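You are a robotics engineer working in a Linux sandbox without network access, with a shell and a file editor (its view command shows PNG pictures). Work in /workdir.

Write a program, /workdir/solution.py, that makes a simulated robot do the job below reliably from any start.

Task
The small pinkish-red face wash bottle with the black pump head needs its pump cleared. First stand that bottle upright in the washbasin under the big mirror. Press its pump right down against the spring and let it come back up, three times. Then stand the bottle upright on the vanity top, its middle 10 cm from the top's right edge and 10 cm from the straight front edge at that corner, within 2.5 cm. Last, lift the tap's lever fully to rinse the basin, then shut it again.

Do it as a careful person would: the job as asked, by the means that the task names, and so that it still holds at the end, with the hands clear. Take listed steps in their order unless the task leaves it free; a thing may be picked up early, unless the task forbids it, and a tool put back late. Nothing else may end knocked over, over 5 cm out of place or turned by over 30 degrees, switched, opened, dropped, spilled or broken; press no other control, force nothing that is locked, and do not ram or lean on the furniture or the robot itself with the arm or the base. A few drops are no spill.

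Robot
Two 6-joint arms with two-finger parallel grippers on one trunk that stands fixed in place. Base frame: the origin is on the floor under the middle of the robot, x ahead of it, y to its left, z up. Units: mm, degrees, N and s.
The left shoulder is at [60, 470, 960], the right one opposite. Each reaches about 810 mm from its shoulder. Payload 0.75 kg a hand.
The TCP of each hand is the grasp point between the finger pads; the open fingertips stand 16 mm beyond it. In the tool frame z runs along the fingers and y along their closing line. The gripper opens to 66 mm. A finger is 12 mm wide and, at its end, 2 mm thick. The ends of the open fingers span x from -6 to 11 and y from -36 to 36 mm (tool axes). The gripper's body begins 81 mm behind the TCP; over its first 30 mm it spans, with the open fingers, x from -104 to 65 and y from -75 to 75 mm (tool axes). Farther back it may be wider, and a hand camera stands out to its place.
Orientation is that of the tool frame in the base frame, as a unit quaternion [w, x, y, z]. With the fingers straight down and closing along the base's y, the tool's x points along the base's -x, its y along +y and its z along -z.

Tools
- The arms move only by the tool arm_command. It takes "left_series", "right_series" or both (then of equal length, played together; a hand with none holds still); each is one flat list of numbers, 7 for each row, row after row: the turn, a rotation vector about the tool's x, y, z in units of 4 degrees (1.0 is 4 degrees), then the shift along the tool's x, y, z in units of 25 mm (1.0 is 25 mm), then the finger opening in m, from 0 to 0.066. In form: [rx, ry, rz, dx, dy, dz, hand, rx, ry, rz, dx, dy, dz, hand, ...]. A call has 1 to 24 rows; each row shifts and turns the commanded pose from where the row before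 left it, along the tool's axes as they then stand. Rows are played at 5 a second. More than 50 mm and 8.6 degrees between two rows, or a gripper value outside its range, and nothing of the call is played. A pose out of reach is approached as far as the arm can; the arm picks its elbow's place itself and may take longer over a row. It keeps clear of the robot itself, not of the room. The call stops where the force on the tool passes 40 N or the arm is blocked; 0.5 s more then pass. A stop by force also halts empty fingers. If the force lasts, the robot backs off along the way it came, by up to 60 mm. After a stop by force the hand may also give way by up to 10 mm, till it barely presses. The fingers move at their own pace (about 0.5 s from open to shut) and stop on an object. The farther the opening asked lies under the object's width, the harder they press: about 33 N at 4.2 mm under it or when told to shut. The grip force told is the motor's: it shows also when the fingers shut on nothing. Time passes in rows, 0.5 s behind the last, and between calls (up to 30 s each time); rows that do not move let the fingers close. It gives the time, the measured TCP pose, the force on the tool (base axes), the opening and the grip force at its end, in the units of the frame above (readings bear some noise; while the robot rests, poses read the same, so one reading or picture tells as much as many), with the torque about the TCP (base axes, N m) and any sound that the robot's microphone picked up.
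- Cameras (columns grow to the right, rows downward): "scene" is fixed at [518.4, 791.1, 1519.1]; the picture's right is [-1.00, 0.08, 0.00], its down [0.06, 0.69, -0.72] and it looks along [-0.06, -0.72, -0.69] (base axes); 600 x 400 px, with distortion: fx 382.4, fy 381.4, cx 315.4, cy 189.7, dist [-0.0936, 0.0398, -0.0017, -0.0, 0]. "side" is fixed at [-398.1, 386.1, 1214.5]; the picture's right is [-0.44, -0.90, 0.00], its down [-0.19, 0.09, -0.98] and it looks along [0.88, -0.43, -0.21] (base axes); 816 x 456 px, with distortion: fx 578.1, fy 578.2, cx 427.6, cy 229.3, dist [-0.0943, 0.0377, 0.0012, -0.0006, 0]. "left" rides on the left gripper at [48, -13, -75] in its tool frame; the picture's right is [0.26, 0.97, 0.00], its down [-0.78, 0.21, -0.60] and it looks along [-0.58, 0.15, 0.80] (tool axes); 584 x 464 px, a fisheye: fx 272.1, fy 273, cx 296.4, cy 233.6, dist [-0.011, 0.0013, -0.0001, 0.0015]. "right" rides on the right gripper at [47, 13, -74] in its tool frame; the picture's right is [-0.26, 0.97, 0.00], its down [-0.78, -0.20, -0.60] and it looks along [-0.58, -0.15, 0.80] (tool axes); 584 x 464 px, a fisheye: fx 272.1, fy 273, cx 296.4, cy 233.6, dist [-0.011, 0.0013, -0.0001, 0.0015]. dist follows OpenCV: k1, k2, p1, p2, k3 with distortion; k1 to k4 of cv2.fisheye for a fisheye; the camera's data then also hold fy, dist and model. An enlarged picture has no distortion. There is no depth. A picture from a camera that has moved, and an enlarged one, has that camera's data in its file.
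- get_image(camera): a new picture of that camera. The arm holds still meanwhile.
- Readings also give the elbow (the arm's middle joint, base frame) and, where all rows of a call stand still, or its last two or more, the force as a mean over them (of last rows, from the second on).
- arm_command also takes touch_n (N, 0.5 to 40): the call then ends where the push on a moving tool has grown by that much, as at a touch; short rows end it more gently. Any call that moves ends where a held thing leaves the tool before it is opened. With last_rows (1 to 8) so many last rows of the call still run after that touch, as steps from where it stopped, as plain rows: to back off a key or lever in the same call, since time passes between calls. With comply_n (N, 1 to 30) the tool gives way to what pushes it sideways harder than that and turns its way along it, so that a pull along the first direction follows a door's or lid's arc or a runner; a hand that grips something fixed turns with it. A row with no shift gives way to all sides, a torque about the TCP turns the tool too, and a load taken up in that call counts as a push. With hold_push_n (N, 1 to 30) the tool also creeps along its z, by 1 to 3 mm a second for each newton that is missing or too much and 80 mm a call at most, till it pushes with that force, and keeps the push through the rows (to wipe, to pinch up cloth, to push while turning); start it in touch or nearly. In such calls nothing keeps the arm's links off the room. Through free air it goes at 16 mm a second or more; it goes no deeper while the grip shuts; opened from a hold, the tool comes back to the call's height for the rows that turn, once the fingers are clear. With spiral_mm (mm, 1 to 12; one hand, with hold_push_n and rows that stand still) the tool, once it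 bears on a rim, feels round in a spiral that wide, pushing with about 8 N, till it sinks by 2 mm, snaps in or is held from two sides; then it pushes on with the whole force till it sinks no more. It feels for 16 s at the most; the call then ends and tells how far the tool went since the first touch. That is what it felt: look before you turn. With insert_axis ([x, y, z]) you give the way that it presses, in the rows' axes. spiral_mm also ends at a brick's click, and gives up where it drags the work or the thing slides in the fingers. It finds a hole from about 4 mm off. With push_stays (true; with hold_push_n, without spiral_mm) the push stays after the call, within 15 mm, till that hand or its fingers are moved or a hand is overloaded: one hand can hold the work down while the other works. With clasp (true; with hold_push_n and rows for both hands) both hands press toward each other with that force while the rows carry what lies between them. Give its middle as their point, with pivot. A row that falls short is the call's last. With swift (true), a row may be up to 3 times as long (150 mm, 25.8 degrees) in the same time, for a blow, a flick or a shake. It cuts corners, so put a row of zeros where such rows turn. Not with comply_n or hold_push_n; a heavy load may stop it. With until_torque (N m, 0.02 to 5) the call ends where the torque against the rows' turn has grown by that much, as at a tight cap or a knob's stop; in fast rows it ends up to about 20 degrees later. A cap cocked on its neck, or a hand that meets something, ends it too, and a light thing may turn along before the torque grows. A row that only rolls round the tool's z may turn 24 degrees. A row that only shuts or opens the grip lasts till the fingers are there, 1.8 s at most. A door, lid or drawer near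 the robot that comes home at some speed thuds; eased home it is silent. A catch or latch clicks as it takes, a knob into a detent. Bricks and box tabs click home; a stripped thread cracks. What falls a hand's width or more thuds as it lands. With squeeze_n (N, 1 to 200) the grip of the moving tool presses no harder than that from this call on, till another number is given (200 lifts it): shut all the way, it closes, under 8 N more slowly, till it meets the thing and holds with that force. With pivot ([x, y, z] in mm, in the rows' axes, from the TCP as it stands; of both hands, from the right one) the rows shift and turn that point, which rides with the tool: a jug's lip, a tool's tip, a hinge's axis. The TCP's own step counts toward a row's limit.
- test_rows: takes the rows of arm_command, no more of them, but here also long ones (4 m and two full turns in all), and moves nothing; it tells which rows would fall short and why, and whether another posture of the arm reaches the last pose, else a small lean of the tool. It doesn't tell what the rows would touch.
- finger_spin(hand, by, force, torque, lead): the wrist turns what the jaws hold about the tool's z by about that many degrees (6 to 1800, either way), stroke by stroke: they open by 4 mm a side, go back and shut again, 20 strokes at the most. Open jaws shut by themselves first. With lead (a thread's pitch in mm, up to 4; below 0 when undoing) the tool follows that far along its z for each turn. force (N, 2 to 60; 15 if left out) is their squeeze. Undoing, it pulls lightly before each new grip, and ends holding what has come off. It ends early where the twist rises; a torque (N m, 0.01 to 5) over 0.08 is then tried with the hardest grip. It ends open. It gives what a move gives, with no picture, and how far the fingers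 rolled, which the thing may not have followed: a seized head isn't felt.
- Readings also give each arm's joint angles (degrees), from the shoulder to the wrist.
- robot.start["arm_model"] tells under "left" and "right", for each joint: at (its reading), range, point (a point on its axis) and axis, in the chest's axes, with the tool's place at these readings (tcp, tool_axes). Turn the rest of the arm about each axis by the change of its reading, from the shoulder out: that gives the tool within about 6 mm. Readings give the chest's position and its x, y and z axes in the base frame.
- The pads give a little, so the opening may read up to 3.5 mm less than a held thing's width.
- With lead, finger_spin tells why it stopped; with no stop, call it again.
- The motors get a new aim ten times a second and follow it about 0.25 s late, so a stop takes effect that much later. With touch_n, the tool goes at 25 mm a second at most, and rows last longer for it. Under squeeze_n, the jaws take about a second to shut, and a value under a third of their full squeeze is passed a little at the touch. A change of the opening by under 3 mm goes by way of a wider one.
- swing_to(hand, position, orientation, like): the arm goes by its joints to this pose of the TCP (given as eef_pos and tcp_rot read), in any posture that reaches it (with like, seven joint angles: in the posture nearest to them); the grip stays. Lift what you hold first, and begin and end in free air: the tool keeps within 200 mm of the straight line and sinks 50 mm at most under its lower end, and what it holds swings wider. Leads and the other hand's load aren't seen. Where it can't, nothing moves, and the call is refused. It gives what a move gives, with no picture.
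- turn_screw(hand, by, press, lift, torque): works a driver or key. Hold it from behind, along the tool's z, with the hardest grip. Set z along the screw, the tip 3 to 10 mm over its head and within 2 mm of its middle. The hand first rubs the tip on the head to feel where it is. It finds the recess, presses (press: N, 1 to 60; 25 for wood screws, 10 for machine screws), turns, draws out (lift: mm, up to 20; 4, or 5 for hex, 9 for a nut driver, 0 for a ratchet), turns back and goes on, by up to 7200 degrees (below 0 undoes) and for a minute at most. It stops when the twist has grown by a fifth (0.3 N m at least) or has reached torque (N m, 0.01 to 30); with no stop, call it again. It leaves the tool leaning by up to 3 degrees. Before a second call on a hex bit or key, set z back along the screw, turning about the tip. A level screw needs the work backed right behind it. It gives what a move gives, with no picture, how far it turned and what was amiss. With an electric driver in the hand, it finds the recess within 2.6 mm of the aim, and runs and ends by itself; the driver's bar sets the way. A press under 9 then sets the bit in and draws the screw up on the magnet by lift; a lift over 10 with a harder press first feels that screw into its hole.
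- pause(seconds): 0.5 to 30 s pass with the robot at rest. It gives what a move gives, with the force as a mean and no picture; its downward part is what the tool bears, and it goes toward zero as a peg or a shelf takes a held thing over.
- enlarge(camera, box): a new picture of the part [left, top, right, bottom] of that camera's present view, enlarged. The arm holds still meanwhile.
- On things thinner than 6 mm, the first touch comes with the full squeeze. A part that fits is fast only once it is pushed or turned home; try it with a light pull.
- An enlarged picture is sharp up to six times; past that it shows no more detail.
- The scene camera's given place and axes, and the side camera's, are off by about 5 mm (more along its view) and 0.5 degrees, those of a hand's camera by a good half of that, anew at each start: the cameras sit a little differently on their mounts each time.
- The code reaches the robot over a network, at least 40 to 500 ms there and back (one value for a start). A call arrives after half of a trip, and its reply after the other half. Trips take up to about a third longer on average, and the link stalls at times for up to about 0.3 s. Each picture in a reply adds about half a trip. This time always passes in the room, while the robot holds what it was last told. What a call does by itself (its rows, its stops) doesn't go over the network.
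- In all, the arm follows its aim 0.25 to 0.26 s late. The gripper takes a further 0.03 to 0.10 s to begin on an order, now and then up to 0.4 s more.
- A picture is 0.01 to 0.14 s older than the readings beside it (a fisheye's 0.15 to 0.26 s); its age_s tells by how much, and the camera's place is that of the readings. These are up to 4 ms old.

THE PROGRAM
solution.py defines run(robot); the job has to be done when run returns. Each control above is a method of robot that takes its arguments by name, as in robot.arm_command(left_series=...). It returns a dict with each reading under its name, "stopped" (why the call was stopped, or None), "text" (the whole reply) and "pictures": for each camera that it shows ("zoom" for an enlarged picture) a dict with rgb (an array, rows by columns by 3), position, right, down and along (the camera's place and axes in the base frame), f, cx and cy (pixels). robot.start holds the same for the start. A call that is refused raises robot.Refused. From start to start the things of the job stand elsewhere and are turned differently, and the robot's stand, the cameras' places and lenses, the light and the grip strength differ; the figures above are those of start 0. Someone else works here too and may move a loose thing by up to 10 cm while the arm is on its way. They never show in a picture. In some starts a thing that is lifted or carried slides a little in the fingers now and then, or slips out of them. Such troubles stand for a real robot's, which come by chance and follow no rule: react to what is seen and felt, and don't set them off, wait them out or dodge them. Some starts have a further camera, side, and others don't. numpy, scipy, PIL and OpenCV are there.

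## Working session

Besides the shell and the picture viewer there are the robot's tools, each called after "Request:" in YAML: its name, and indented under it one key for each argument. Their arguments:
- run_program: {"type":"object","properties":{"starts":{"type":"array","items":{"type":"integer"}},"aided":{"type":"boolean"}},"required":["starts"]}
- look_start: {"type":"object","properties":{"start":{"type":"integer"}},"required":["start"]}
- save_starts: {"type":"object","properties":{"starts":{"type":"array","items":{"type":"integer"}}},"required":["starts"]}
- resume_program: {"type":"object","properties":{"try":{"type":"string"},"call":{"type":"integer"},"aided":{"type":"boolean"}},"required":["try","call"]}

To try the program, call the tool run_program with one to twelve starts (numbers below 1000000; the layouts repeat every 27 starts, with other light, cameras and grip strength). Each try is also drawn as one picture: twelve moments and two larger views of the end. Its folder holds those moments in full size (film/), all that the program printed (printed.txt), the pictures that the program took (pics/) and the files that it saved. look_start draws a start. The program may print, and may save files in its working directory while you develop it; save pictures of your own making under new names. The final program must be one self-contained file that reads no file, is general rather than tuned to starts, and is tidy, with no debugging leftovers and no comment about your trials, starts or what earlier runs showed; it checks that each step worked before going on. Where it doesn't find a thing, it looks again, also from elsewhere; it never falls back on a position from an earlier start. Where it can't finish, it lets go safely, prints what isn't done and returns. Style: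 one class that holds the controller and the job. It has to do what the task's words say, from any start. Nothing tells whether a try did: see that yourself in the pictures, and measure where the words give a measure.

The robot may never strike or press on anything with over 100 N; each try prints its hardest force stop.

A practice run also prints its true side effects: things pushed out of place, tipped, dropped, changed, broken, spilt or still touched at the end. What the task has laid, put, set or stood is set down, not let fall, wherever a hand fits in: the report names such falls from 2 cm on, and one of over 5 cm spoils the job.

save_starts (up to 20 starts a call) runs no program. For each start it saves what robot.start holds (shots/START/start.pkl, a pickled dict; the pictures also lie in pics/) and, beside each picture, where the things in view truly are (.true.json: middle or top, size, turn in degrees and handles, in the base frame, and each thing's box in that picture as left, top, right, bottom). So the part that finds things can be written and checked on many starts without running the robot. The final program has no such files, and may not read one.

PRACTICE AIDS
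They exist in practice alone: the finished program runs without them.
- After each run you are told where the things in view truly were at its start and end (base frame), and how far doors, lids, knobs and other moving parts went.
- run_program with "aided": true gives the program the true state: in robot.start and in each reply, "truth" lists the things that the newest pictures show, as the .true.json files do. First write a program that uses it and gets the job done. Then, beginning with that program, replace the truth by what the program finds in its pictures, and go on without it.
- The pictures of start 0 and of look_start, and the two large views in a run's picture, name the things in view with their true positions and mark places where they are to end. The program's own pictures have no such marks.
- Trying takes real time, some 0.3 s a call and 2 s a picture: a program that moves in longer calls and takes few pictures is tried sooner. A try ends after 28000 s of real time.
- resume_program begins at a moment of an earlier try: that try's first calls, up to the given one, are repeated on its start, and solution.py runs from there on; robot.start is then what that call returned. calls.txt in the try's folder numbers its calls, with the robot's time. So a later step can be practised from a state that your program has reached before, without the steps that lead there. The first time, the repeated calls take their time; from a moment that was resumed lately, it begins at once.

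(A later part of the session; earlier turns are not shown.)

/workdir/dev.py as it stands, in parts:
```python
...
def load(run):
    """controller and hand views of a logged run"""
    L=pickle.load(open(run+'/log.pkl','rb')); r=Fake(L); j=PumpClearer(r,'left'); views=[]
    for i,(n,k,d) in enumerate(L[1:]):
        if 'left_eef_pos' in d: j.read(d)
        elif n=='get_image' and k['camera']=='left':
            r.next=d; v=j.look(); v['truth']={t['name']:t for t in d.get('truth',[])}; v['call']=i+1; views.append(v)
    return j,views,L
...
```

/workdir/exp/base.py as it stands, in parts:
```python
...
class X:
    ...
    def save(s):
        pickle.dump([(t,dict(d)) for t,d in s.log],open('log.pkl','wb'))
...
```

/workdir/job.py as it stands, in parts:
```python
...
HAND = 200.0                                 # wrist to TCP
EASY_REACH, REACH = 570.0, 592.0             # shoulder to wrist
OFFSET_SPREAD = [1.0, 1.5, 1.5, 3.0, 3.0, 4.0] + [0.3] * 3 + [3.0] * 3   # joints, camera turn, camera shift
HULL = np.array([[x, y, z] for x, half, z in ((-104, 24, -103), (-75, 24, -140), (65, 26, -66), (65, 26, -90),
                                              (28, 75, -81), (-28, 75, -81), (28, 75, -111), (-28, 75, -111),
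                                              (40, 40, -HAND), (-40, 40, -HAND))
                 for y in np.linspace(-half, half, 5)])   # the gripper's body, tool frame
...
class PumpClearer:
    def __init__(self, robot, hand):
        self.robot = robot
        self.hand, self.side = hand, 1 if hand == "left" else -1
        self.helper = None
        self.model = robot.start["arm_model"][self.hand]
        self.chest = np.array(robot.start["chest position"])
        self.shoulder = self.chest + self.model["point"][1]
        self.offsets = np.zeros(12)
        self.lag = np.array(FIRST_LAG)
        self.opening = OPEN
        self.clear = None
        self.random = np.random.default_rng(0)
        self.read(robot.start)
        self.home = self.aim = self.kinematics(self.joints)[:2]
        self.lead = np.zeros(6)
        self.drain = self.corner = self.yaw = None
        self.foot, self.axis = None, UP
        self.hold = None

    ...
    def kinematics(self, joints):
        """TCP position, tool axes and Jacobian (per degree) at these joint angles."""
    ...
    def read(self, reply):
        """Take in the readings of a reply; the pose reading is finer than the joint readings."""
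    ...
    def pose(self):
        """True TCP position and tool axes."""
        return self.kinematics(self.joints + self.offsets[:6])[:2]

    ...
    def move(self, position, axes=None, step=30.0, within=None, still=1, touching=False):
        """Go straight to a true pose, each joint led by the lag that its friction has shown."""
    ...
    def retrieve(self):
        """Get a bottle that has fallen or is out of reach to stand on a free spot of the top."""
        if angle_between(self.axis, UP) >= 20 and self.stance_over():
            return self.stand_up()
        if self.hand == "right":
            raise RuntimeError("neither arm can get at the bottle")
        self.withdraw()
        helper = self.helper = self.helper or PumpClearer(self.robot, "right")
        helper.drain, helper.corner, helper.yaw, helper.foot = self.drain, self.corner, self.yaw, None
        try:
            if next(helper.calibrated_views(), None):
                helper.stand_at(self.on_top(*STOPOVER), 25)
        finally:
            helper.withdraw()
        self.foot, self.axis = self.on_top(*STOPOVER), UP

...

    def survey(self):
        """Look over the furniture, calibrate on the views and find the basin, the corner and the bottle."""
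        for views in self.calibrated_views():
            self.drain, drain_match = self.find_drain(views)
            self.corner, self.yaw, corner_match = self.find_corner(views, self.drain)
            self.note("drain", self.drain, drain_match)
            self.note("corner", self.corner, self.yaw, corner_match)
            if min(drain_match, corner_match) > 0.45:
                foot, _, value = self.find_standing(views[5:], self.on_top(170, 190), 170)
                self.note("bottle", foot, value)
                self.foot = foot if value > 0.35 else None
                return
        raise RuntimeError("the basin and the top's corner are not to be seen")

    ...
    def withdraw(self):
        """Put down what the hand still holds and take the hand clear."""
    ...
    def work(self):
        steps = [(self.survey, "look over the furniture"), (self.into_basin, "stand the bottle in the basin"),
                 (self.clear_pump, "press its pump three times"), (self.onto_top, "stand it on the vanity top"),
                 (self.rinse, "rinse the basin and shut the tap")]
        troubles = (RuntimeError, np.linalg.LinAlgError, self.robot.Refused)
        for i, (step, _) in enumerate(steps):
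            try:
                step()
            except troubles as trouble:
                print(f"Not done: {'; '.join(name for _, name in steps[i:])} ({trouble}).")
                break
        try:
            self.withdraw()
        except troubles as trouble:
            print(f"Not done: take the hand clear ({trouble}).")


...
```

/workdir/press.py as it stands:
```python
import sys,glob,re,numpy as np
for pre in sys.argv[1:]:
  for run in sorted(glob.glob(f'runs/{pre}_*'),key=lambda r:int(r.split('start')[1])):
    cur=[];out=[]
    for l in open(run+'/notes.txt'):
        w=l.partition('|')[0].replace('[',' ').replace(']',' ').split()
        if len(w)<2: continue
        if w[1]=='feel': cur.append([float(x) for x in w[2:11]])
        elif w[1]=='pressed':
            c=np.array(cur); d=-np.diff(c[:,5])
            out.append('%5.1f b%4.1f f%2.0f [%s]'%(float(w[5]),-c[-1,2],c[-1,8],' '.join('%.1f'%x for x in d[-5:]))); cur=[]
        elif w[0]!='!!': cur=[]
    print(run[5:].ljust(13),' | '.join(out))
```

Request:
save_starts:
  starts: [200,201,202,203,204,205,206,207,208,209,210,211,5000,5001,5002,5003,5004,5005,5006,5007]

```text
shots/200: start.pkl, pics/000_scene.true.json, pics/000_right.true.json, pics/000_left.true.json, pics/000_side.true.json
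shots/201: start.pkl, pics/000_scene.true.json, pics/000_right.true.json, pics/000_left.true.json, pics/000_side.true.json
shots/202: start.pkl, pics/000_scene.true.json, pics/000_right.true.json, pics/000_left.true.json, pics/000_side.true.json
shots/203: start.pkl, pics/000_scene.true.json, pics/000_right.true.json, pics/000_left.true.json, pics/000_side.true.json
shots/204: start.pkl, pics/000_scene.true.json, pics/000_right.true.json, pics/000_left.true.json, pics/000_side.true.json
shots/205: start.pkl, pics/000_scene.true.json, pics/000_right.true.json, pics/000_left.true.json, pics/000_side.true.json
shots/206: start.pkl, pics/000_scene.true.json, pics/000_right.true.json, pics/000_left.true.json, pics/000_side.true.json
shots/207: start.pkl, pics/000_scene.true.json, pics/000_right.true.json, pics/000_left.true.json, pics/000_side.true.json
shots/208: start.pkl, pics/000_scene.true.json, pics/000_right.true.json, pics/000_left.true.json, pics/000_side.true.json
shots/209: start.pkl, pics/000_scene.true.json, pics/000_right.true.json, pics/000_left.true.json, pics/000_side.true.json
shots/210: start.pkl, pics/000_scene.true.json, pics/000_right.true.json, pics/000_left.true.json, pics/000_side.true.json
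shots/211: start.pkl, pics/000_scene.true.json, pics/000_right.true.json, pics/000_left.true.json, pics/000_side.true.json
shots/5000: start.pkl, pics/000_scene.true.json, pics/000_right.true.json, pics/000_left.true.json, pics/000_side.true.json
shots/5001: start.pkl, pics/000_scene.true.json, pics/000_right.true.json, pics/000_left.true.json, pics/000_side.true.json
shots/5002: start.pkl, pics/000_scene.true.json, pics/000_right.true.json, pics/000_left.true.json, pics/000_side.true.json
shots/5003: start.pkl, pics/000_scene.true.json, pics/000_right.true.json, pics/000_left.true.json, pics/000_side.true.json
shots/5004: start.pkl, pics/000_scene.true.json, pics/000_right.true.json, pics/000_left.true.json, pics/000_side.true.json
shots/5005: start.pkl, pics/000_scene.true.json, pics/000_right.true.json, pics/000_left.true.json, pics/000_side.true.json
shots/5006: start.pkl, pics/000_scene.true.json, pics/000_right.true.json, pics/000_left.true.json, pics/000_side.true.json
shots/5007: start.pkl, pics/000_scene.true.json, pics/000_right.true.json, pics/000_left.true.json, pics/000_side.true.json
```

```bash
cd /workdir && python3 - <<'E'
import pickle,glob,numpy as np
for d in sorted(glob.glob('shots/*'),key=lambda s:int(s.split('/')[1])):
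    s=pickle.load(open(d+'/start.pkl','rb'))
    print(d.split('/')[1], 'L',np.round(s['left_eef_pos']), np.round(s['left_tcp_rot'],2),'R',np.round(s['right_eef_pos']),np.round(s['right_tcp_rot'],2), np.round(s['right_joint angles']), np.round(s['chest position']))
E
cat clear.py
```

```text
0 L [ 282.  214. 1155.] [-0.  0.  1.  0.] R [ 301. -470. 1158.] [-0.  0.  1.  0.] [  0. -19.   0.  91.   0. 109.   0.] [  0.  -0. 960.]
1 L [ 279.  218. 1155.] [-0.  0.  1.  0.] R [ 300. -470. 1158.] [-0. -0.  1. -0.] [  0. -19.   0.  91.  -0. 109.  -0.] [  0.   0. 960.]
2 L [ 296.  296. 1156.] [-0.  0.  1.  0.] R [ 301. -470. 1158.] [-0. -0.  1.  0.] [  0. -19.   0.  91.   0. 109.  -0.] [  0.   0. 960.]
3 L [ 255.  139. 1155.] [-0.  0.  1.  0.] R [ 301. -470. 1158.] [-0. -0.  1. -0.] [  0. -19.   0.  91.  -0. 109.  -0.] [ -0.   0. 960.]
4 L [ 312.  333. 1156.] [-0.  0.  1.  0.] R [ 300. -471. 1158.] [-0.  0.  1. -0.] [ -0. -19.   0.  91.  -0. 109.  -0.] [ -0.   0. 960.]
5 L [ 280.  218. 1156.] [-0.  0.  1.  0.] R [ 301. -470. 1158.] [-0. -0.  1.  0.] [  0. -19.   0.  91.   0. 109.  -0.] [  0.  -0. 960.]
6 L [ 296.  297. 1156.] [-0.  0.  1.  0.] R [ 301. -470. 1158.] [-0. -0.  1. -0.] [  0. -19.   0.  91.  -0. 109.  -0.] [ -0.   0. 960.]
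7 L [ 294.  298. 1181.] [-0.  0.  1.  0.] R [ 301. -470. 1159.] [-0.  0.  1. -0.] [  0. -19.   0.  91.  -0. 109.   0.] [  0.   0. 960.]
8 L [ 283.  215. 1156.] [-0.  0.  1.  0.] R [ 300. -470. 1158.] [-0.  0.  1.  0.] [  0. -19.   0.  91.   0. 109.  -0.] [  0.  -0. 960.]
9 L [ 295.  197. 1156.] [-0.  0.  1.  0.] R [ 300. -470. 1158.] [-0. -0.  1. -0.] [  0. -19.   0.  91.  -0. 109.  -0.] [ -0.  -0. 960.]
10 L [ 306.  285. 1156.] [-0.  0.  1.  0.] R [ 301. -470. 1158.] [-0.  0.  1.  0.] [  0. -19.   0.  91.   0. 109.   0.] [  0.   0. 960.]
11 L [ 317.  274. 1155.] [-0.  0.  1.  0.] R [ 301. -470. 1159.] [-0.  0.  1. -0.] [  0. -19.   0.  91.  -0. 109.   0.] [  0.   0. 960.]
12 L [ 303.  185. 1155.] [-0.  0.  1.  0.] R [ 301. -470. 1159.] [-0. -0.  1.  0.] [  0. -19.   0.  91.   0. 109.  -0.] [  0.  -0. 960.]
13 L [ 283.  213. 1155.] [-0.  0.  1.  0.] R [ 300. -470. 1159.] [-0. -0.  1.  0.] [ -0. -19.   0.  91.   0. 109.  -0.] [ -0.  -0. 960.]
14 L [ 283.  213. 1182.] [-0.  0.  1.  0.] R [ 301. -470. 1158.] [-0.  0.  1.  0.] [  0. -19.   0.  91.   0. 109.   0.] [ -0.   0. 960.]
15 L [ 283.  214. 1155.] [-0.  0.  1.  0.] R [ 300. -470. 1159.] [-0.  0.  1.  0.] [  0. -19.   0.  91.   0. 109.   0.] [ -0.  -0. 960.]
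16 L [ 299.  190. 1155.] [-0.  0.  1.  0.] R [ 301. -470. 1158.] [-0.  0.  1.  0.] [  0. -19.   0.  91.   0. 109.   0.] [  0.  -0. 960.]
17 L [ 289.  304. 1180.] [-0.  0.  1.  0.] R [ 301. -470. 1158.] [-0.  0.  1.  0.] [  0. -19.   0.  91.   0. 109.   0.] [ -0.  -0. 960.]
18 L [ 279.  219. 1156.] [-0.  0.  1.  0.] R [ 300. -470. 1159.] [-0.  0.  1.  0.] [ -0. -19.   0.  91.   0. 109.   0.] [ -0.   0. 960.]
19 L [ 282.  215. 1155.] [-0.  0.  1.  0.] R [ 300. -470. 1158.] [-0.  0.  1. -0.] [  0. -19.   0.  91.  -0. 109.   0.] [ -0.   0. 960.]
20 L [ 272.  227. 1155.] [-0.  0.  1.  0.] R [ 300. -471. 1158.] [-0.  0.  1.  0.] [ -0. -19.   0.  91.  -0. 109.  -0.] [ -0.   0. 960.]
21 L [ 283.  214. 1155.] [-0.  0.  1.  0.] R [ 301. -470. 1158.] [-0. -0.  1. -0.] [  0. -19.   0.  91.  -0. 109.  -0.] [ -0.   0. 960.]
22 L [ 283.  214. 1155.] [-0.  0.  1.  0.] R [ 301. -470. 1158.] [-0. -0.  1. -0.] [  0. -19.   0.  91.  -0. 109.  -0.] [ -0.   0. 960.]
23 L [ 268.  232. 1183.] [-0.  0.  1.  0.] R [ 300. -470. 1158.] [-0. -0.  1. -0.] [  0. -19.   0.  91.  -0. 109.  -0.] [ -0.  -0. 960.]
24 L [ 332.  371. 1156.] [-0.  0.  1.  0.] R [ 300. -470. 1159.] [-0.  0.  1.  0.] [  0. -19.   0.  91.   0. 109.   0.] [  0.  -0. 960.]
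25 L [ 290.  302. 1156.] [-0.  0.  1.  0.] R [ 300. -470. 1158.] [-0. -0.  1.  0.] [ -0. -19.   0.  91.   0. 109.  -0.] [  0.   0. 960.]
26 L [ 271.  228. 1155.] [-0.  0.  1.  0.] R [ 300. -470. 1159.] [-0. -0.  1. -0.] [  0. -19.   0.  91.  -0. 109.  -0.] [  0.   0. 960.]
27 L [ 302.  290. 1155.] [-0.  0.  1.  0.] R [ 300. -470. 1158.] [-0.  0.  1.  0.] [  0. -19.   0.  91.   0. 109.   0.] [ -0.  -0. 960.]
28 L [ 280.  217. 1155.] [-0.  0.  1.  0.] R [ 301. -470. 1158.] [-0. -0.  1. -0.] [  0. -19.   0.  91.  -0. 109.  -0.] [  0.  -0. 960.]
29 L [ 311.  280. 1156.] [-0.  0.  1.  0.] R [ 301. -470. 1158.] [-0. -0.  1.  0.] [  0. -19.   0.  91.   0. 109.  -0.] [  0.   0. 960.]
30 L [ 295.  197. 1156.] [-0.  0.  1.  0.] R [ 301. -470. 1158.] [-0. -0.  1. -0.] [  0. -19.   0.  91.  -0. 109.  -0.] [  0.   0. 960.]
31 L [ 311.  282. 1156.] [-0.  0.  1.  0.] R [ 300. -471. 1158.] [-0.  0.  1.  0.] [ -0. -19.   0.  91.  -0. 109.  -0.] [  0.  -0. 960.]
32 L [ 274.  226. 1156.] [-0.  0.  1.  0.] R [ 301. -470. 1158.] [-0. -0.  1.  0.] [  0. -19.   0.  91.   0. 109.  -0.] [  0.  -0. 960.]
33 L [ 292.  301. 1156.] [-0.  0.  1.  0.] R [ 301. -470. 1158.] [-0. -0.  1. -0.] [  0. -19.   0.  91.  -0. 109.  -0.] [  0.   0. 960.]
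34 L [ 272.  227. 1155.] [-0.  0.  1.  0.] R [ 301. -470. 1159.] [-0.  0.  1. -0.] [  0. -19.   0.  91.  -0. 109.   0.] [ -0.   0. 960.]
35 L [ 278.  220. 1156.] [-0.  0.  1.  0.] R [ 300. -470. 1158.] [-0.  0.  1.  0.] [  0. -19.   0.  91.   0. 109.  -0.] [ -0.  -0. 960.]
36 L [ 289.  206. 1156.] [-0.  0.  1.  0.] R [ 300. -470. 1158.] [-0. -0.  1. -0.] [  0. -19.   0.  91.  -0. 109.  -0.] [  0.  -0. 960.]
37 L [ 299.  337. 1156.] [-0.  0.  1.  0.] R [ 300. -470. 1158.] [-0.  0.  1.  0.] [  0. -19.   0.  91.   0. 109.   0.] [ -0.   0. 960.]
38 L [ 318.  331. 1155.] [-0.  0.  1.  0.] R [ 301. -470. 1158.] [-0.  0.  1. -0.] [  0. -19.   0.  91.  -0. 109.   0.] [  0.  -0. 960.]
39 L [ 279.  220. 1182.] [-0.  0.  1.  0.] R [ 301. -470. 1158.] [-0. -0.  1.  0.] [  0. -19.   0.  91.   0. 109.  -0.] [ -0.  -0. 960.]
200 L [ 275.  224. 1155.] [-0.  0.  1.  0.] R [ 301. -470. 1158.] [-0.  0.  1. -0.] [  0. -19.   0.  91.  -0. 109.   0.] [ -0.   0. 960.]
201 L [ 298.  193. 1155.] [-0.  0.  1.  0.] R [ 301. -470. 1158.] [-0. -0.  1.  0.] [  0. -19.   0.  91.   0. 109.  -0.] [ -0.   0. 960.]
202 L [ 309.  283. 1155.] [-0.  0.  1.  0.] R [ 300. -470. 1159.] [-0. -0.  1.  0.] [ -0. -19.   0.  91.   0. 109.  -0.] [  0.   0. 960.]
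203 L [ 296.  297. 1156.] [-0.  0.  1.  0.] R [ 301. -470. 1158.] [-0.  0.  1.  0.] [  0. -19.   0.  91.   0. 109.   0.] [ -0.   0. 960.]
204 L [ 309.  282. 1156.] [-0.  0.  1.  0.] R [ 300. -470. 1159.] [-0.  0.  1.  0.] [  0. -19.   0.  91.   0. 109.   0.] [  0.   0. 960.]
205 L [ 307.  176. 1175.] [-0.  0.  1.  0.] R [ 286. -616. 1146.] [-0.01  0.    1.    0.01] [-33. -14.   0.  88.  -0. 107. -33.] [ -0.  -0. 960.]
206 L [ 301.  292. 1155.] [-0.  0.  1.  0.] R [ 301. -470. 1158.] [-0.  0.  1.  0.] [  0. -19.   0.  91.   0. 109.   0.] [  0.   0. 960.]
207 L [ 274.  225. 1156.] [-0.  0.  1.  0.] R [ 300. -470. 1158.] [-0.  0.  1.  0.] [ -0. -19.   0.  91.   0. 109.   0.] [ -0.  -0. 960.]
208 L [ 301.  188. 1155.] [-0.  0.  1.  0.] R [ 300. -470. 1159.] [-0.  0.  1. -0.] [  0. -19.   0.  91.  -0. 109.   0.] [  0.  -0. 960.]
209 L [ 291.  301. 1155.] [-0.  0.  1.  0.] R [ 300. -470. 1158.] [-0.  0.  1.  0.] [ -0. -19.   0.  91.  -0. 109.  -0.] [ -0.   0. 960.]
210 L [ 257.  135. 1154.] [-0.  0.  1.  0.] R [ 281.  -74. 1153.] [-0. -0.  1. -0.] [ 61.  32.   0.  24.   0. 125.  61.] [  0.  -0. 960.]
211 L [ 277.  221. 1155.] [-0.  0.  1.  0.] R [ 301. -470. 1158.] [-0. -0.  1. -0.] [  0. -19.   0.  91.  -0. 109.  -0.] [  0.   0. 960.]
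5000 L [ 270.  229. 1186.] [-0.  0.  1.  0.] R [ 301. -470. 1158.] [-0. -0.  1.  0.] [  0. -19.   0.  91.   0. 109.  -0.] [  0.   0. 960.]
5001 L [ 274.  226. 1176.] [-0.  0.  1.  0.] R [ 301. -471. 1158.] [-0. -0.  1. -0.] [  0. -19.   0.  91.  -0. 109.  -0.] [ -0.  -0. 960.]
5002 L [ 283.  308. 1156.] [-0.  0.  1.  0.] R [ 301. -470. 1159.] [-0.  0.  1. -0.] [  0. -19.   0.  91.  -0. 109.   0.] [  0.  -0. 960.]
5003 L [ 280.  218. 1156.] [-0.  0.  1.  0.] R [ 300. -470. 1158.] [-0.  0.  1.  0.] [  0. -19.   0.  91.   0. 109.  -0.] [  0.  -0. 960.]
5004 L [ 273.  225. 1156.] [-0.  0.  1.  0.] R [ 300. -470. 1158.] [-0. -0.  1. -0.] [  0. -19.   0.  91.  -0. 109.  -0.] [ -0.  -0. 960.]
5005 L [ 288.  304. 1156.] [-0.  0.  1.  0.] R [ 300. -470. 1158.] [-0.  0.  1.  0.] [  0. -19.   0.  91.   0. 109.   0.] [ -0.   0. 960.]
5006 L [ 314.  277. 1155.] [-0.  0.  1.  0.] R [ 301. -470. 1159.] [-0.  0.  1. -0.] [  0. -19.   0.  91.  -0. 109.   0.] [ -0.  -0. 960.]
5007 L [ 271.  229. 1182.] [-0.  0.  1.  0.] R [ 300. -470. 1158.] [-0. -0.  1.  0.] [  0. -19.   0.  91.   0. 109.  -0.] [ -0.  -0. 960.]
import pickle,glob,sys,numpy as np,job
from job import *
np.set_printoptions(precision=0,suppress=True,linewidth=200)
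def pose(d,h): return np.array(d[h+'_eef_pos']),Rotation.from_quat(np.roll(d[h+'_tcp_rot'],-1)).as_matrix()
H=np.vstack([HULL,[[0,y,z] for y in(-36,36) for z in(16,-30,-60)]])
S={}
for f in glob.glob('shots/*/start.pkl'):
    d=pickle.load(open(f,'rb')); S[int(f.split('/')[1])]=d
print(sorted((tuple(np.round(d['right_eef_pos'],-1).astype(int).tolist()),tuple(np.round(d['left_eef_pos'],-1).astype(int).tolist()),k) for k,d in S.items() if k<27))
for pre in sys.argv[1:]:
  for run in sorted(glob.glob(f'runs/{pre}_*')):
    L=pickle.load(open(run+'/log.pkl','rb')); p,R=pose(L[0][2],'right'); B=p+H@R.T; best=(1e9,)
    for i,(n,k,d) in enumerate(L):
        if 'left_eef_pos' not in d: continue
        q,Q=pose(d,'left'); A=q+H@Q.T; m=np.linalg.norm(A[:,None]-B[None],axis=2).min()
        if m<best[0]: best=(m,i,q)
    if best[0]<200: print(run,p,round(best[0]),best[1:])
```

```bash
cd /workdir && ls shots/210/pics shots/205/pics && python3 - <<'E'
from PIL import Image
import numpy as np,json
ims=[]
for s in (210,205):
    a=Image.open(f'shots/{s}/pics/000_scene.png').convert('RGB')
    ims.append(a)
    t=json.load(open(f'shots/{s}/pics/000_scene.true.json'))
    print(s, json.dumps(t)[:1500])
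W=sum(i.width for i in ims); o=Image.new('RGB',(W,400))
x=0
for i in ims: o.paste(i,(x,0)); x+=i.width
o.save('exp/two_starts.png')
E
```

```text
shots/205/pics:
000_left.json
000_left.png
000_left.true.json
000_right.json
000_right.png
000_right.true.json
000_scene.json
000_scene.png
000_scene.true.json
000_side.json
000_side.png
000_side.true.json

shots/210/pics:
000_left.json
000_left.png
000_left.true.json
000_right.json
000_right.png
000_right.true.json
000_scene.json
000_scene.png
000_scene.true.json
000_side.json
000_side.png
000_side.true.json
210 {"time_s": 0.0, "things": [{"name": "face wash bottle", "centre": [531.0, -97.0, 898.0], "size": [50.0, 50.0, 137.0], "yaw": 92.0, "tilt": 0, "foot_top_z": [830.0, 967.0], "box": [257, 129, 280, 180]}, {"name": "washbasin", "top": [488.0, 245.0, 722.0], "size": [182.0, 134.0], "yaw": -90.0}, {"name": "face wash bottle pump", "centre": [538.0, -97.0, 992.0], "handles": [[531.0, -97.0, 998.0]], "moves": "slides", "axis": [0.0, 0.0, -1.0], "now": -0.0, "shut_open": [0.0, 13.0], "box": [248, 118, 270, 132]}, {"name": "vanity right top", "top": [500.0, -150.0, 830.0], "size": [200.0, 220.0], "yaw": -90.0}, {"name": "washbasin tap lever", "centre": [677.0, 248.0, 937.0], "handles": [[612.0, 248.0, 960.0]], "moves": "turns", "axis": [0.0, 1.0, 0.0], "pivot": [704.0, 248.0, 922.0], "now": -0.0, "shut_open": [0.0, 28.0], "box": [182, 234, 247, 274]}, {"name": "toothbrush", "centre": [601.0, -157.0, 938.0], "size": [200.0, 10.0, 17.0], "yaw": 175.0, "tilt": 79, "foot_top_z": [838.0, 1038.0], "box": [237, 96, 243, 163]}, {"name": "toothbrush", "centre": [606.0, -141.0, 938.0], "size": [200.0, 10.0, 17.0], "yaw": 153.0, "tilt": 79, "foot_top_z": [838.0, 1038.0], "box": [234, 101, 241, 166]}, {"name": "toothbrush", "centre": [602.0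, -174.0, 938.0], "size": [200.0, 10.0, 17.0], "yaw": -165.0, "tilt": 79, "foot_top_z": [838.0, 1038.0], "box": [236, 92, 243, 101]}, {"name": "toothbrush", "centre": [610.0, -191.0, 938.0], "size": [200.0, 10.0, 17.0], "yaw": -141.0, "tilt": 80, "foot_top_z": [
205 {"time_s": 0.0, "things": [{"name": "face wash bottle", "centre": [530.0, -69.0, 898.0], "size": [50.0, 50.0, 137.0], "yaw": 2.0, "tilt": 0, "foot_top_z": [830.0, 967.0], "box": [352, 232, 377, 285]}, {"name": "washbasin", "top": [488.0, 245.0, 722.0], "size": [182.0, 134.0], "yaw": -90.0}, {"name": "face wash bottle pump", "centre": [530.0, -76.0, 992.0], "handles": [[530.0, -69.0, 998.0]], "moves": "slides", "axis": [0.0, 0.0, -1.0], "now": -0.0, "shut_open": [0.0, 13.0], "box": [362, 221, 376, 242]}, {"name": "vanity right top", "top": [500.0, -150.0, 830.0], "size": [200.0, 220.0], "yaw": -90.0}, {"name": "washbasin tap lever", "centre": [677.0, 248.0, 937.0], "handles": [[612.0, 248.0, 960.0]], "moves": "turns", "axis": [0.0, 1.0, 0.0], "pivot": [704.0, 248.0, 922.0], "now": -0.0, "shut_open": [0.0, 28.0], "box": [358, 144, 402, 163]}, {"name": "deodorant can cap", "centre": [524.0, -598.0, 961.0], "size": [36.0, 35.0, 35.0], "yaw": -80.0, "tilt": 0, "foot_top_z": [944.0, 979.0]}, {"name": "sun spray bottle cap", "centre": [518.0, -688.0, 946.0], "size": [35.0, 35.0, 35.0], "yaw": -90.0, "tilt": 0, "foot_top_z": [929.0, 964.0]}, {"name": "lotion bottle pump", "centre": [567.0, -476.0, 993.0], "handles": [[574.0, -478.0, 999.0]], "moves": "slides", "axis": [0.0, 0.0, -1.0], "now": -0.0, "shut_open": [0.0, 13.0], "box": [441, 399, 477, 407]}, {"name": "deodorant can", "centre": [524.0, -598.0, 863.0], "size": [52.0, 52.0, 199.0], "yaw": -80.0, "tilt": 0, "foot_top_z": [764
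```

View /workdir/exp/two_starts.png

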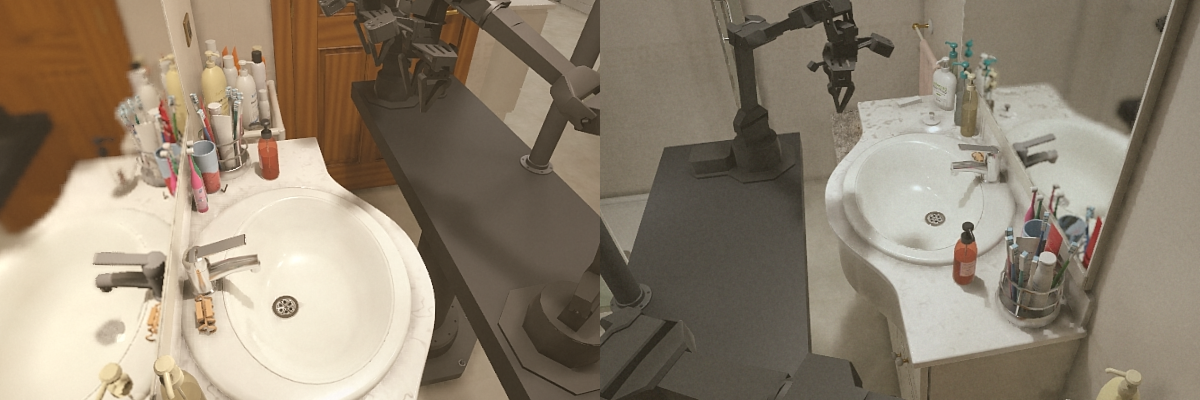

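```bash
cd /workdir && python3 - <<'E'
import pickle,glob,numpy as np
for d in sorted(glob.glob('shots/*'),key=lambda s:int(s.split('/')[1])):
    s=pickle.load(open(d+'/start.pkl','rb'))
    P=s['pictures']
    print(d.split('/')[1], 'R',np.round(s['right_eef_pos']), 'scene',np.round(P['scene']['position']), 'side', np.round(P['side']['position']) if 'side' in P else None)
E
python3 - <<'E'
import json
t=json.load(open('/workdir/shots/205/pics/000_right.true.json'))
for th in t['things']: print(th['name'],th.get('centre') or th.get('top'),th.get('foot_top_z'))
E
```

```text
0 R [ 301. -470. 1158.] scene [ 518.  791. 1519.] side [-398.  386. 1214.]
1 R [ 300. -470. 1158.] scene [ 214. -610. 1705.] side [ 587.  862. 1241.]
2 R [ 301. -470. 1158.] scene [ 516.  801. 1504.] side [-460.  891. 1273.]
3 R [ 301. -470. 1158.] scene [ 245.  540. 1655.] side [ 590.  834. 1162.]
4 R [ 300. -471. 1158.] scene [  28.  543. 1653.] side [ 446.  923. 1227.]
5 R [ 301. -470. 1158.] scene [ 536.  647. 1638.] side [ 549. 1208. 1339.]
6 R [ 301. -470. 1158.] scene [ 256.  569. 1732.] side [ 501.  943. 1125.]
7 R [ 301. -470. 1159.] scene [ 495. 1004. 1821.] side [ 170.  847. 1325.]
8 R [ 300. -470. 1158.] scene [ 242.  848. 1960.] side [ 463.  915. 1258.]
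9 R [ 300. -470. 1158.] scene [ 453.  742. 1520.] side [-766.  974. 1486.]
10 R [ 301. -470. 1158.] scene [ 599. 1383. 1975.] side [ 443.  922. 1231.]
11 R [ 301. -470. 1159.] scene [ 252.  528. 1762.] side [ 120. 1145. 1516.]
12 R [ 301. -470. 1159.] scene [ 489.  655. 1631.] side [ 167.  834. 1140.]
13 R [ 300. -470. 1159.] scene [ 503.  734. 1598.] side [ 172. 1253. 1211.]
14 R [ 301. -470. 1158.] scene [ 382.  647. 1689.] side [ 563.  938. 1126.]
15 R [ 300. -470. 1159.] scene [ 544.  980. 1846.] side [ 554.  930. 1174.]
16 R [ 301. -470. 1158.] scene [ 309. -660. 1684.] side [ 448.  848. 1138.]
17 R [ 301. -470. 1158.] scene [ 447. -618. 1748.] side [  35.  834. 1187.]
18 R [ 300. -470. 1159.] scene [ 259. -566. 1765.] side [ 102.  809. 1354.]
19 R [ 300. -470. 1158.] scene [ 316.  786. 1429.] side [-208. 1051. 1224.]
20 R [ 300. -471. 1158.] scene [ 600.  678. 1647.] side [ 264. 1258. 1272.]
21 R [ 301. -470. 1158.] scene [ 533. -761. 1592.] side [ 573.  837. 1157.]
22 R [ 301. -470. 1158.] scene [ 299. 1114. 1649.] side [ -12.  823. 1123.]
23 R [ 300. -470. 1158.] scene [ 570.  780. 1452.] side [ 144. 1184. 1227.]
24 R [ 300. -470. 1159.] scene [-137.  767. 1867.] side [ 446.  944. 1122.]
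25 R [ 300. -470. 1158.] scene [ 522. -676. 1694.] side [ 224. 1218. 1391.]
26 R [ 300. -470. 1159.] scene [ 283.  758. 1542.] side [ 410. 1283. 1214.]
27 R [ 300. -470. 1158.] scene [ 238. -675. 1667.] side [ 307.  926. 1161.]
28 R [ 301. -470. 1158.] scene [ 162. -550. 1730.] side [ 479.  844. 1325.]
29 R [ 301. -470. 1158.] scene [ 217.  487. 1779.] side [ 539.  897. 1301.]
30 R [ 301. -470. 1158.] scene [ 229. -652. 1669.] side [ 580.  786. 1326.]
31 R [ 300. -471. 1158.] scene [ 538. 1036. 1778.] side [ -55.  794. 1144.]
32 R [ 301. -470. 1158.] scene [ 522. 1060. 1672.] side [ 206.  838. 1190.]
33 R [ 301. -470. 1158.] scene [ 490.  687. 1648.] side [ -92.  766. 1158.]
34 R [ 301. -470. 1159.] scene [ 343. 1039. 1770.] side [-317.  447. 1345.]
35 R [ 300. -470. 1158.] scene [ 259.  719. 2063.] side [ 624.  882. 1309.]
36 R [ 300. -470. 1158.] scene [ 580.  623. 1659.] side [ 230.  839. 1218.]
37 R [ 300. -470. 1158.] scene [ 479.  697. 1642.] side [ 297. 1246. 1336.]
38 R [ 301. -470. 1158.] scene [ 200. -616. 1703.] side [ 412.  942. 1131.]
39 R [ 301. -470. 1158.] scene [ 290.  743. 1478.] side [ 541. -196. 1922.]
200 R [ 301. -470. 1158.] scene [ 281.  955. 1862.] side [ 521. 1255. 1333.]
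201 R [ 301. -470. 1158.] scene [ 380.  986. 1772.] side [ 343.  878. 1166.]
202 R [ 300. -470. 1159.] scene [ 507.  732. 1600.] side [ 397. 1288. 1177.]
203 R [ 301. -470. 1158.] scene [ 360.  688. 1645.] side [-291.  514. 1307.]
204 R [ 300. -470. 1159.] scene [ 374. -584. 1769.] side [  44.  842. 1175.]
205 R [ 286. -616. 1146.] scene [ 284. -779. 1720.] side [ 269.  794. 1262.]
206 R [ 301. -470. 1158.] scene [ 339. -626. 1733.] side [ 323.  865. 1368.]
207 R [ 300. -470. 1158.] scene [ 607.  702. 1618.] side [ 605. 1277. 1204.]
208 R [ 300. -470. 1159.] scene [ 332.  697. 1568.] side [ 581. 1224. 1246.]
209 R [ 300. -470. 1158.] scene [ 194. -616. 1702.] side [ 489.  902. 1298.]
210 R [ 281.  -74. 1153.] scene [ 556.  718. 1474.] side [ 419. -736. 1298.]
211 R [ 301. -470. 1158.] scene [ 546. -633. 1726.] side [ 445.  928. 1208.]
5000 R [ 301. -470. 1158.] scene [ 257. -666. 1659.] side [ 286.  825. 1307.]
5001 R [ 301. -471. 1158.] scene [ 139.  992. 1775.] side [ 453.  937. 1165.]
5002 R [ 301. -470. 1159.] scene [ 375.  822. 1467.] side [ 446. -191. 1936.]
5003 R [ 300. -470. 1158.] scene [ 501. -639. 1728.] side [ 153.  856. 1284.]
5004 R [ 300. -470. 1158.] scene [ 430.  723. 1544.] side [ 452. 1238. 1210.]
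5005 R [ 300. -470. 1158.] scene [ 290.  819. 1449.] side [ 493. -134. 1948.]
5006 R [ 301. -470. 1159.] scene [ 327. -583. 1762.] side [ 355.  908. 1263.]
5007 R [ 300. -470. 1158.] scene [ 518. 1012. 1745.] side [ 374. -236. 1906.]
face wash bottle [530.0, -69.0, 898.0] [830.0, 967.0]
washbasin [488.0, 245.0, 722.0] None
face wash bottle pump [530.0, -76.0, 992.0] None
vanity right top [500.0, -150.0, 830.0] None
washbasin tap lever [677.0, 248.0, 937.0] None
deodorant can cap [524.0, -598.0, 961.0] [944.0, 979.0]
sun spray bottle cap [518.0, -688.0, 946.0] [929.0, 964.0]
lotion bottle pump [567.0, -476.0, 993.0] None
deodorant can [524.0, -598.0, 863.0] [764.0, 963.0]
deodorant can cap [518.0, -512.0, 856.0] [839.0, 874.0]
hairspray can cap [622.0, -600.0, 951.0] [934.0, 969.0]
sun spray bottle [518.0, -688.0, 856.0] [764.0, 948.0]
dry shampoo can cap [678.0, -655.0, 991.0] [974.0, 1009.0]
lotion bottle pump [666.0, -468.0, 1033.0] None
deodorant can [518.0, -512.0, 811.0] [764.0, 858.0]
lotion bottle [574.0, -478.0, 866.0] [764.0, 968.0]
```

```bash
cd /workdir && cp job.py exp/job_v4_src.py && python3 - <<'E'
s=open('job.py').read()
s=s.replace('''EASY_REACH, REACH = 570.0, 592.0             # shoulder to wrist
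''','''EASY_REACH, REACH = 570.0, 592.0             # shoulder to wrist
ASIDE = 400.0                                # so far to its own side, a hand is out of the other's way
''')
s=s.replace('''        self.hand, self.side = hand, 1 if hand == "left" else -1
        self.helper = None
''','''        self.hand, self.side = hand, 1 if hand == "left" else -1
        self.helper = PumpClearer(robot, "right") if hand == "left" else None
''')
s=s.replace('''        self.home = self.aim = self.kinematics(self.joints)[:2]
''','''        (x, y, z), axes = self.aim = self.kinematics(self.joints)[:2]
        self.home = np.array([x, self.side * max(self.side * y, ASIDE), z]), axes
''')
s=s.replace('''        if self.hand == "right":
            raise RuntimeError("neither arm can get at the bottle")
        self.withdraw()
        helper = self.helper = self.helper or PumpClearer(self.robot, "right")
''','''        helper = self.helper
        if helper is None:
            raise RuntimeError("neither arm can get at the bottle")
        self.withdraw()
''')
s=s.replace('''    def survey(self):
''','''    def make_room(self):
        """Take the right hand out of the left one's way, if it is in it."""
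        helper = self.helper
        if np.linalg.norm(helper.pose()[0] - helper.home[0]) > 20 and not helper.move(*helper.home):
            raise RuntimeError("the right hand is blocked")

    def survey(self):
''')
s=s.replace('''        steps = [(self.survey, "look over the furniture"), (self.into_basin, "stand the bottle in the basin"),
                 (self.clear_pump, "press its pump three times"), (self.onto_top, "stand it on the vanity top"),
                 (self.rinse, "rinse the basin and shut the tap")]
''','''        steps = [(self.make_room, "make room for the left arm"), (self.survey, "look over the furniture"),
                 (self.into_basin, "stand the bottle in the basin"), (self.clear_pump, "press its pump three times"),
                 (self.onto_top, "stand it on the vanity top"), (self.rinse, "rinse the basin and shut the tap")]
''')
open('job.py','w').write(s)
E
diff exp/job_v4_src.py job.py; cat mk.sh; cat mkfinal.py; cat exp/moved.py; ./mk.sh; tail -40 solution.py
```

```text
24a25
> ASIDE = 400.0                                # so far to its own side, a hand is out of the other's way
96c97
<         self.helper = None
---
>         self.helper = PumpClearer(robot, "right") if hand == "left" else None
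106c107,108
<         self.home = self.aim = self.kinematics(self.joints)[:2]
---
>         (x, y, z), axes = self.aim = self.kinematics(self.joints)[:2]
>         self.home = np.array([x, self.side * max(self.side * y, ASIDE), z]), axes
702c704,705
<         if self.hand == "right":
---
>         helper = self.helper
>         if helper is None:
705d707
<         helper = self.helper = self.helper or PumpClearer(self.robot, "right")
958a961,966
>     def make_room(self):
>         """Take the right hand out of the left one's way, if it is in it."""
>         helper = self.helper
>         if np.linalg.norm(helper.pose()[0] - helper.home[0]) > 20 and not helper.move(*helper.home):
>             raise RuntimeError("the right hand is blocked")
> 
1020,1022c1028,1030
<         steps = [(self.survey, "look over the furniture"), (self.into_basin, "stand the bottle in the basin"),
<                  (self.clear_pump, "press its pump three times"), (self.onto_top, "stand it on the vanity top"),
<                  (self.rinse, "rinse the basin and shut the tap")]
---
>         steps = [(self.make_room, "make room for the left arm"), (self.survey, "look over the furniture"),
>                  (self.into_basin, "stand the bottle in the basin"), (self.clear_pump, "press its pump three times"),
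>                  (self.onto_top, "stand it on the vanity top"), (self.rinse, "rinse the basin and shut the tap")]
cat job.py $1 exp/wrap.py > solution.py
import re,ast
s=open('job.py').read()
s=re.sub(r'    def note\(self, \*things\):\n.*\n\n','',s)
s=''.join(l for l in s.splitlines(True) if not l.strip().startswith('self.note('))
assert 'note' not in s; ast.parse(s)
print('long lines',[i+1 for i,l in enumerate(s.splitlines()) if len(l)>120],len(s.splitlines()),'lines')
open('solution.py','w').write(s)


def run(robot):
    """dev: the right arm moves the bottle by up to 10 cm, the left goes on with its old belief"""
    j=PumpClearer(robot,"left"); j.survey(); j.withdraw()
    rng=np.random.default_rng(int(abs(robot.start['left_eef_pos'][0])*1000+abs(robot.start['right_eef_pos'][2])*10))
    h=PumpClearer(robot,"right"); h.drain,h.corner,h.yaw=j.drain,j.corner,j.yaw
    next(h.calibrated_views())
    while True:
        place=j.foot+heading(rng.uniform(*AZ))*rng.uniform(70,100); place[2]=j.corner[2]; d=place-j.corner
        if 45<d[0]<205 and 45<d[1]<200: break
    j.note("MOVETO",d,j.stretch(*j.stance(place)))
    h.stand_at(place,25); h.withdraw()
    skip=[rng.integers(3)]; j.note("SKIP",skip[0])
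    sight=j.sight; old=j.foot.copy()
    def stale(distance):
        r=sight(distance)
        if skip[0]>0:
            skip[0]-=1; j.foot=old.copy(); j.axis=UP; return 0.0
        return r
    j.sight=stale
    j.survey=lambda:None
    j.clear_pump=j.onto_top=j.rinse=lambda:None
    j.work()
        troubles = (RuntimeError, np.linalg.LinAlgError, self.robot.Refused)
        for i, (step, _) in enumerate(steps):
            try:
                step()
            except troubles as trouble:
                print(f"Not done: {'; '.join(name for _, name in steps[i:])} ({trouble}).")
                break
        try:
            self.withdraw()
        except troubles as trouble:
            print(f"Not done: take the hand clear ({trouble}).")


def run(robot):
    PumpClearer(robot, "left").work()


import pickle as _pk, traceback as _tb
class _Log:
    def __init__(s,r): s.r=r; s.start=r.start; s.Refused=r.Refused; s.log=[('start',{},dict(r.start))]
    def __getattr__(s,n):
        def f(**k):
            d=getattr(s.r,n)(**k); s.log.append((n,k,dict(d)))
            if d.get('stopped'): print('   !!',len(s.log)-1,d['stopped'][:150],file=_out)
            return d
        return f
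_run=run
def run(robot):
    global _out
    np.set_printoptions(precision=1,suppress=True,linewidth=200)
    r=_Log(robot); _out=open('notes.txt','w')
    def note(self,*t):
        T=[d['truth'] for n,k,d in r.log[-1:] if d.get('truth')]
        x=''
        if T: x=' | '+' '.join(f"{q['name'][-6:]}:{q.get('now',q.get('centre'))},{q.get('tilt','')}" for q in T[0] if q['name'].startswith(('face wash','washbasin tap l')))
        print(len(r.log)-1,*[np.round(v,2) if isinstance(v,(float,np.floating)) else v for v in t],x,file=_out)
    PumpClearer.note=note
    try: _run(r)
    except Exception: _tb.print_exc(file=_out); print('EXC',_tb.format_exc()[-300:])
    finally: _pk.dump(r.log,open('log.pkl','wb')); _out.close()
```

Request:
run_program:
  starts: [210,205]

```text
start 210: the program ran to its end; ended at 321 s after 199 calls; force stops 0; side effects: none; picture: runs/023_start210/film.png
truly, at the start (base frame, mm): face wash bottle middle [531.0, -97.0, 898.0], turned 92.0 degrees; washbasin top [488.0, 245.0, 722.0], turned -90.0 degrees; face wash bottle pump middle [538.0, -97.0, 992.0], slid to -0.0 (shut 0.0, open 13.0); vanity right top top [500.0, -150.0, 830.0], turned -90.0 degrees; washbasin tap lever middle [677.0, 248.0, 937.0], turned to -0.0 degrees (shut 0.0, open 28.0); toothbrush middle [601.0, -157.0, 938.0], turned 175.0 degrees; toothbrush middle [606.0, -141.0, 938.0], turned 153.0 degrees; toothbrush middle [602.0, -174.0, 938.0], turned -165.0 degrees; toothbrush middle [610.0, -191.0, 938.0], turned -141.0 degrees; mouth rinse bottle flip lid middle [654.0, -191.0, 1000.0], turned to -0.0 degrees (shut 0.0, open 150.0); toothbrush middle [623.0, -203.0, 938.0], turned -122.0 degrees; toothpaste tube middle [636.0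, -133.0, 920.0], turned -15.0 degrees; toothbrush middle [672.0, -122.0, 938.0], turned 60.0 degrees
truly, at the end (base frame, mm): face wash bottle middle [479.0, -159.0, 898.0], turned 100.0 degrees; washbasin top [488.0, 245.0, 722.0], turned -90.0 degrees; face wash bottle pump middle [485.0, -158.0, 992.0], slid to -0.0 (shut 0.0, open 13.0); vanity right top top [500.0, -150.0, 830.0], turned -90.0 degrees; washbasin tap lever middle [677.0, 248.0, 937.0], turned to -0.0 degrees (shut 0.0, open 28.0); lotion bottle pump middle [567.0, -476.0, 993.0], slid to -0.0 (shut 0.0, open 13.0); deodorant can cap middle [524.0, -598.0, 961.0], turned -80.0 degrees; deodorant can cap middle [518.0, -512.0, 856.0], turned -90.0 degrees; lotion bottle pump middle [666.0, -468.0, 1033.0], slid to -0.0 (shut 0.0, open 13.0); sun spray bottle cap middle [518.0, -688.0, 946.0], turned -90.0 degrees; lotion bottle middle [574.0, -478.0, 866.0], turned -105.0 degrees; deodorant can middle [524.0, -598.0, 863.0], turned -80.0 degrees; deodorant can middle [518.0, -512.0, 811.0], turned -90.0 degrees; hairspray can cap middle [622.0, -600.0, 951.0], turned -90.0 degrees; toothbrush middle [610.0, -191.0, 938.0], turned -141.0 degrees
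truly, parts that move: face wash bottle pump slides from 0 (shut) to 13 (open) mm: -0 at the start, -0 to 13 on the way, -0 at the end; washbasin tap lever turns from 0 (shut) to 28 (open) degrees: -0 at the start, -0 to 28 on the way, -0 at the end; mouth rinse bottle flip lid turns from 0 (shut) to 150 (open) degrees: -0 at the start, -0 to -0 on the way, -0 at the end; lotion bottle pump slides from 0 (shut) to 13 (open) mm: -0 at the start, -0 to -0 on the way, -0 at the end; hand lotion bottle pump slides from 0 (shut) to 13 (open) mm: -0 at the start, -0 to -0 on the way, -0 at the end; hair claw jaw turns from 0 (shut) to 50 (open) degrees: -0 at the start, -0 to -0 on the way, -0 at the end; micellar water bottle pump slides from 0 (shut) to 13 (open) mm: -0 at the start, -0 to -0 on the way, -0 at the end; hand soap bottle pump slides from 0 (shut) to 13 (open) mm: -0 at the start, -0 to -0 on the way, -0 at the end

start 205: the program ran to its end; ended at 299 s after 192 calls; force stops 0; side effects: none; picture: runs/023_start205/film.png
truly, at the start (base frame, mm): face wash bottle middle [530.0, -69.0, 898.0], turned 2.0 degrees; washbasin top [488.0, 245.0, 722.0], turned -90.0 degrees; face wash bottle pump middle [530.0, -76.0, 992.0], slid to -0.0 (shut 0.0, open 13.0); vanity right top top [500.0, -150.0, 830.0], turned -90.0 degrees; washbasin tap lever middle [677.0, 248.0, 937.0], turned to -0.0 degrees (shut 0.0, open 28.0); deodorant can cap middle [524.0, -598.0, 961.0], turned -80.0 degrees; sun spray bottle cap middle [518.0, -688.0, 946.0], turned -90.0 degrees; lotion bottle pump middle [567.0, -476.0, 993.0], slid to -0.0 (shut 0.0, open 13.0); deodorant can middle [524.0, -598.0, 863.0], turned -80.0 degrees; deodorant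 can cap middle [518.0, -512.0, 856.0], turned -90.0 degrees; hairspray can cap middle [622.0, -600.0, 951.0], turned -90.0 degrees; sun spray bottle middle [518.0, -688.0, 856.0], turned -90.0 degrees; dry shampoo can cap middle [678.0, -655.0, 991.0], turned -90.0 degrees; lotion bottle pump middle [666.0, -468.0, 1033.0], slid to -0.0 (shut 0.0, open 13.0); deodorant can middle [518.0, -512.0, 811.0], turned -90.0 degrees; lotion bottle middle [574.0, -478.0, 866.0], turned -105.0 degrees
truly, at the end (base frame, mm): face wash bottle middle [474.0, -162.0, 898.0], turned 14.0 degrees; washbasin top [488.0, 245.0, 722.0], turned -90.0 degrees; face wash bottle pump middle [475.0, -168.0, 992.0], slid to -0.0 (shut 0.0, open 13.0); vanity right top top [500.0, -150.0, 830.0], turned -90.0 degrees; washbasin tap lever middle [677.0, 248.0, 937.0], turned to -0.0 degrees (shut 0.0, open 28.0); deodorant can cap middle [524.0, -598.0, 961.0], turned -80.0 degrees; sun spray bottle cap middle [518.0, -688.0, 946.0], turned -90.0 degrees; lotion bottle pump middle [567.0, -476.0, 993.0], slid to -0.0 (shut 0.0, open 13.0); deodorant can middle [524.0, -598.0, 863.0], turned -80.0 degrees; deodorant can cap middle [518.0, -512.0, 856.0], turned -90.0 degrees; hairspray can cap middle [622.0, -600.0, 951.0], turned -90.0 degrees; sun spray bottle middle [518.0, -688.0, 856.0], turned -90.0 degrees; dry shampoo can cap middle [678.0, -655.0, 991.0], turned -90.0 degrees; lotion bottle pump middle [666.0, -468.0, 1033.0], slid to -0.0 (shut 0.0, open 13.0); hand lotion bottle pump middle [695.0, 502.0, 1029.0], slid to -0.0 (shut 0.0, open 13.0); deodorant can middle [518.0, -512.0, 811.0], turned -90.0 degrees
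truly, parts that move: face wash bottle pump slides from 0 (shut) to 13 (open) mm: -0 at the start, -0 to 13 on the way, -0 at the end; washbasin tap lever turns from 0 (shut) to 28 (open) degrees: -0 at the start, -0 to 28 on the way, -0 at the end; lotion bottle pump slides from 0 (shut) to 13 (open) mm: -0 at the start, -0 to -0 on the way, -0 at the end; hand lotion bottle pump slides from 0 (shut) to 13 (open) mm: -0 at the start, -0 to -0 on the way, -0 at the end; hair claw jaw turns from 0 (shut) to 50 (open) degrees: -0 at the start, -0 to -0 on the way, -0 at the end; micellar water bottle pump slides from 0 (shut) to 13 (open) mm: -0 at the start, -0 to -0 on the way, -0 at the end; hand soap bottle pump slides from 0 (shut) to 13 (open) mm: -0 at the start, -0 to -0 on the way, -0 at the end; mouth rinse bottle flip lid turns from 0 (shut) to 150 (open) degrees: -0 at the start, -0 to -0 on the way, -0 at the end
```

```bash
cd /workdir && python3 - <<'E'
import pickle,numpy as np
from job import *
np.set_printoptions(precision=0,suppress=True,linewidth=200)
def pose(d,h): return np.array(d[h+'_eef_pos']),Rotation.from_quat(np.roll(d[h+'_tcp_rot'],-1)).as_matrix()
H=np.vstack([HULL,[[0,y,z] for y in(-36,36) for z in(16,-30,-60)]])
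for run in ('runs/023_start210','runs/023_start205'):
    L=pickle.load(open(run+'/log.pkl','rb')); best=(1e9,)
    for i,(n,k,d) in enumerate(L):
        if 'left_eef_pos' not in d or i==0: continue
        p,R=pose(d,'right'); B=p+H@R.T
        q,Q=pose(d,'left'); A=q+H@Q.T; m=np.linalg.norm(A[:,None]-B[None],axis=2).min()
        if m<best[0]: best=(m,i,q,p)
    print(run,best, 'end', L[-1][2]['left_eef_pos'], L[-1][2]['right_eef_pos'])
E
python3 brief.py 023; python3 press.py 023; cat runs/023_start210/printed.txt
```

```text
runs/023_start210 (np.float64(284.44713504851734), 144, array([ 461.,  -95., 1033.]), array([ 273., -406., 1158.])) end [245.7, 390.2, 1162.9] [273.3, -406.1, 1157.7]
runs/023_start205 (np.float64(428.45756033026765), 118, array([ 452., -156.,  959.]), array([ 286., -616., 1146.])) end [311.8, 420.2, 1176.5] [286.5, -616.1, 1146.2]
023_start205 s.64 s.68 a.49 G48.6 h68/28/2(tNone) h70/29/1(tNone) h68/28/1(tNone) setT(0.9,tNone) s.68 PT-12.3 PT-12.1 PT-12. s.66 s.65 a.42 G48.5 h68/28/2(tNone) h69/28/1(tNone) h69/28/1(tNone) setT(3.4,tNone) s.69 upT23.92 downT-1.31 after0.2
023_start210 s.65 s.68 a.53 G48.9 h71/32/2(tNone) h69/31/1(tNone) h71/34/4(tNone) setT(-1.7,tNone) s.71 PT-12.7 PT-12.8 PT-12.9 s.7 s.68 a.49 G48.8 h67/27/4(tNone) h68/28/0(tNone) h68/27/0(tNone) setT(2.2,tNone) s.68 upT24.62 downT-1.26 after-0.3
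023_start205  -12.3 b18.2 f25 [2.4 1.6 0.8 -0.0 -0.0] | -12.1 b18.4 f27 [2.0 1.9 -0.0 -0.1 -0.1] | -12.0 b18.5 f27 [0.9 2.4 1.1 -0.2 -0.0]
023_start210  -12.7 b17.8 f25 [2.6 1.5 2.1 -0.0 -0.3] | -12.8 b17.7 f24 [2.4 2.6 0.6 -0.4 0.1] | -12.9 b17.6 f25 [0.8 2.3 1.3 -0.0 0.1]
```

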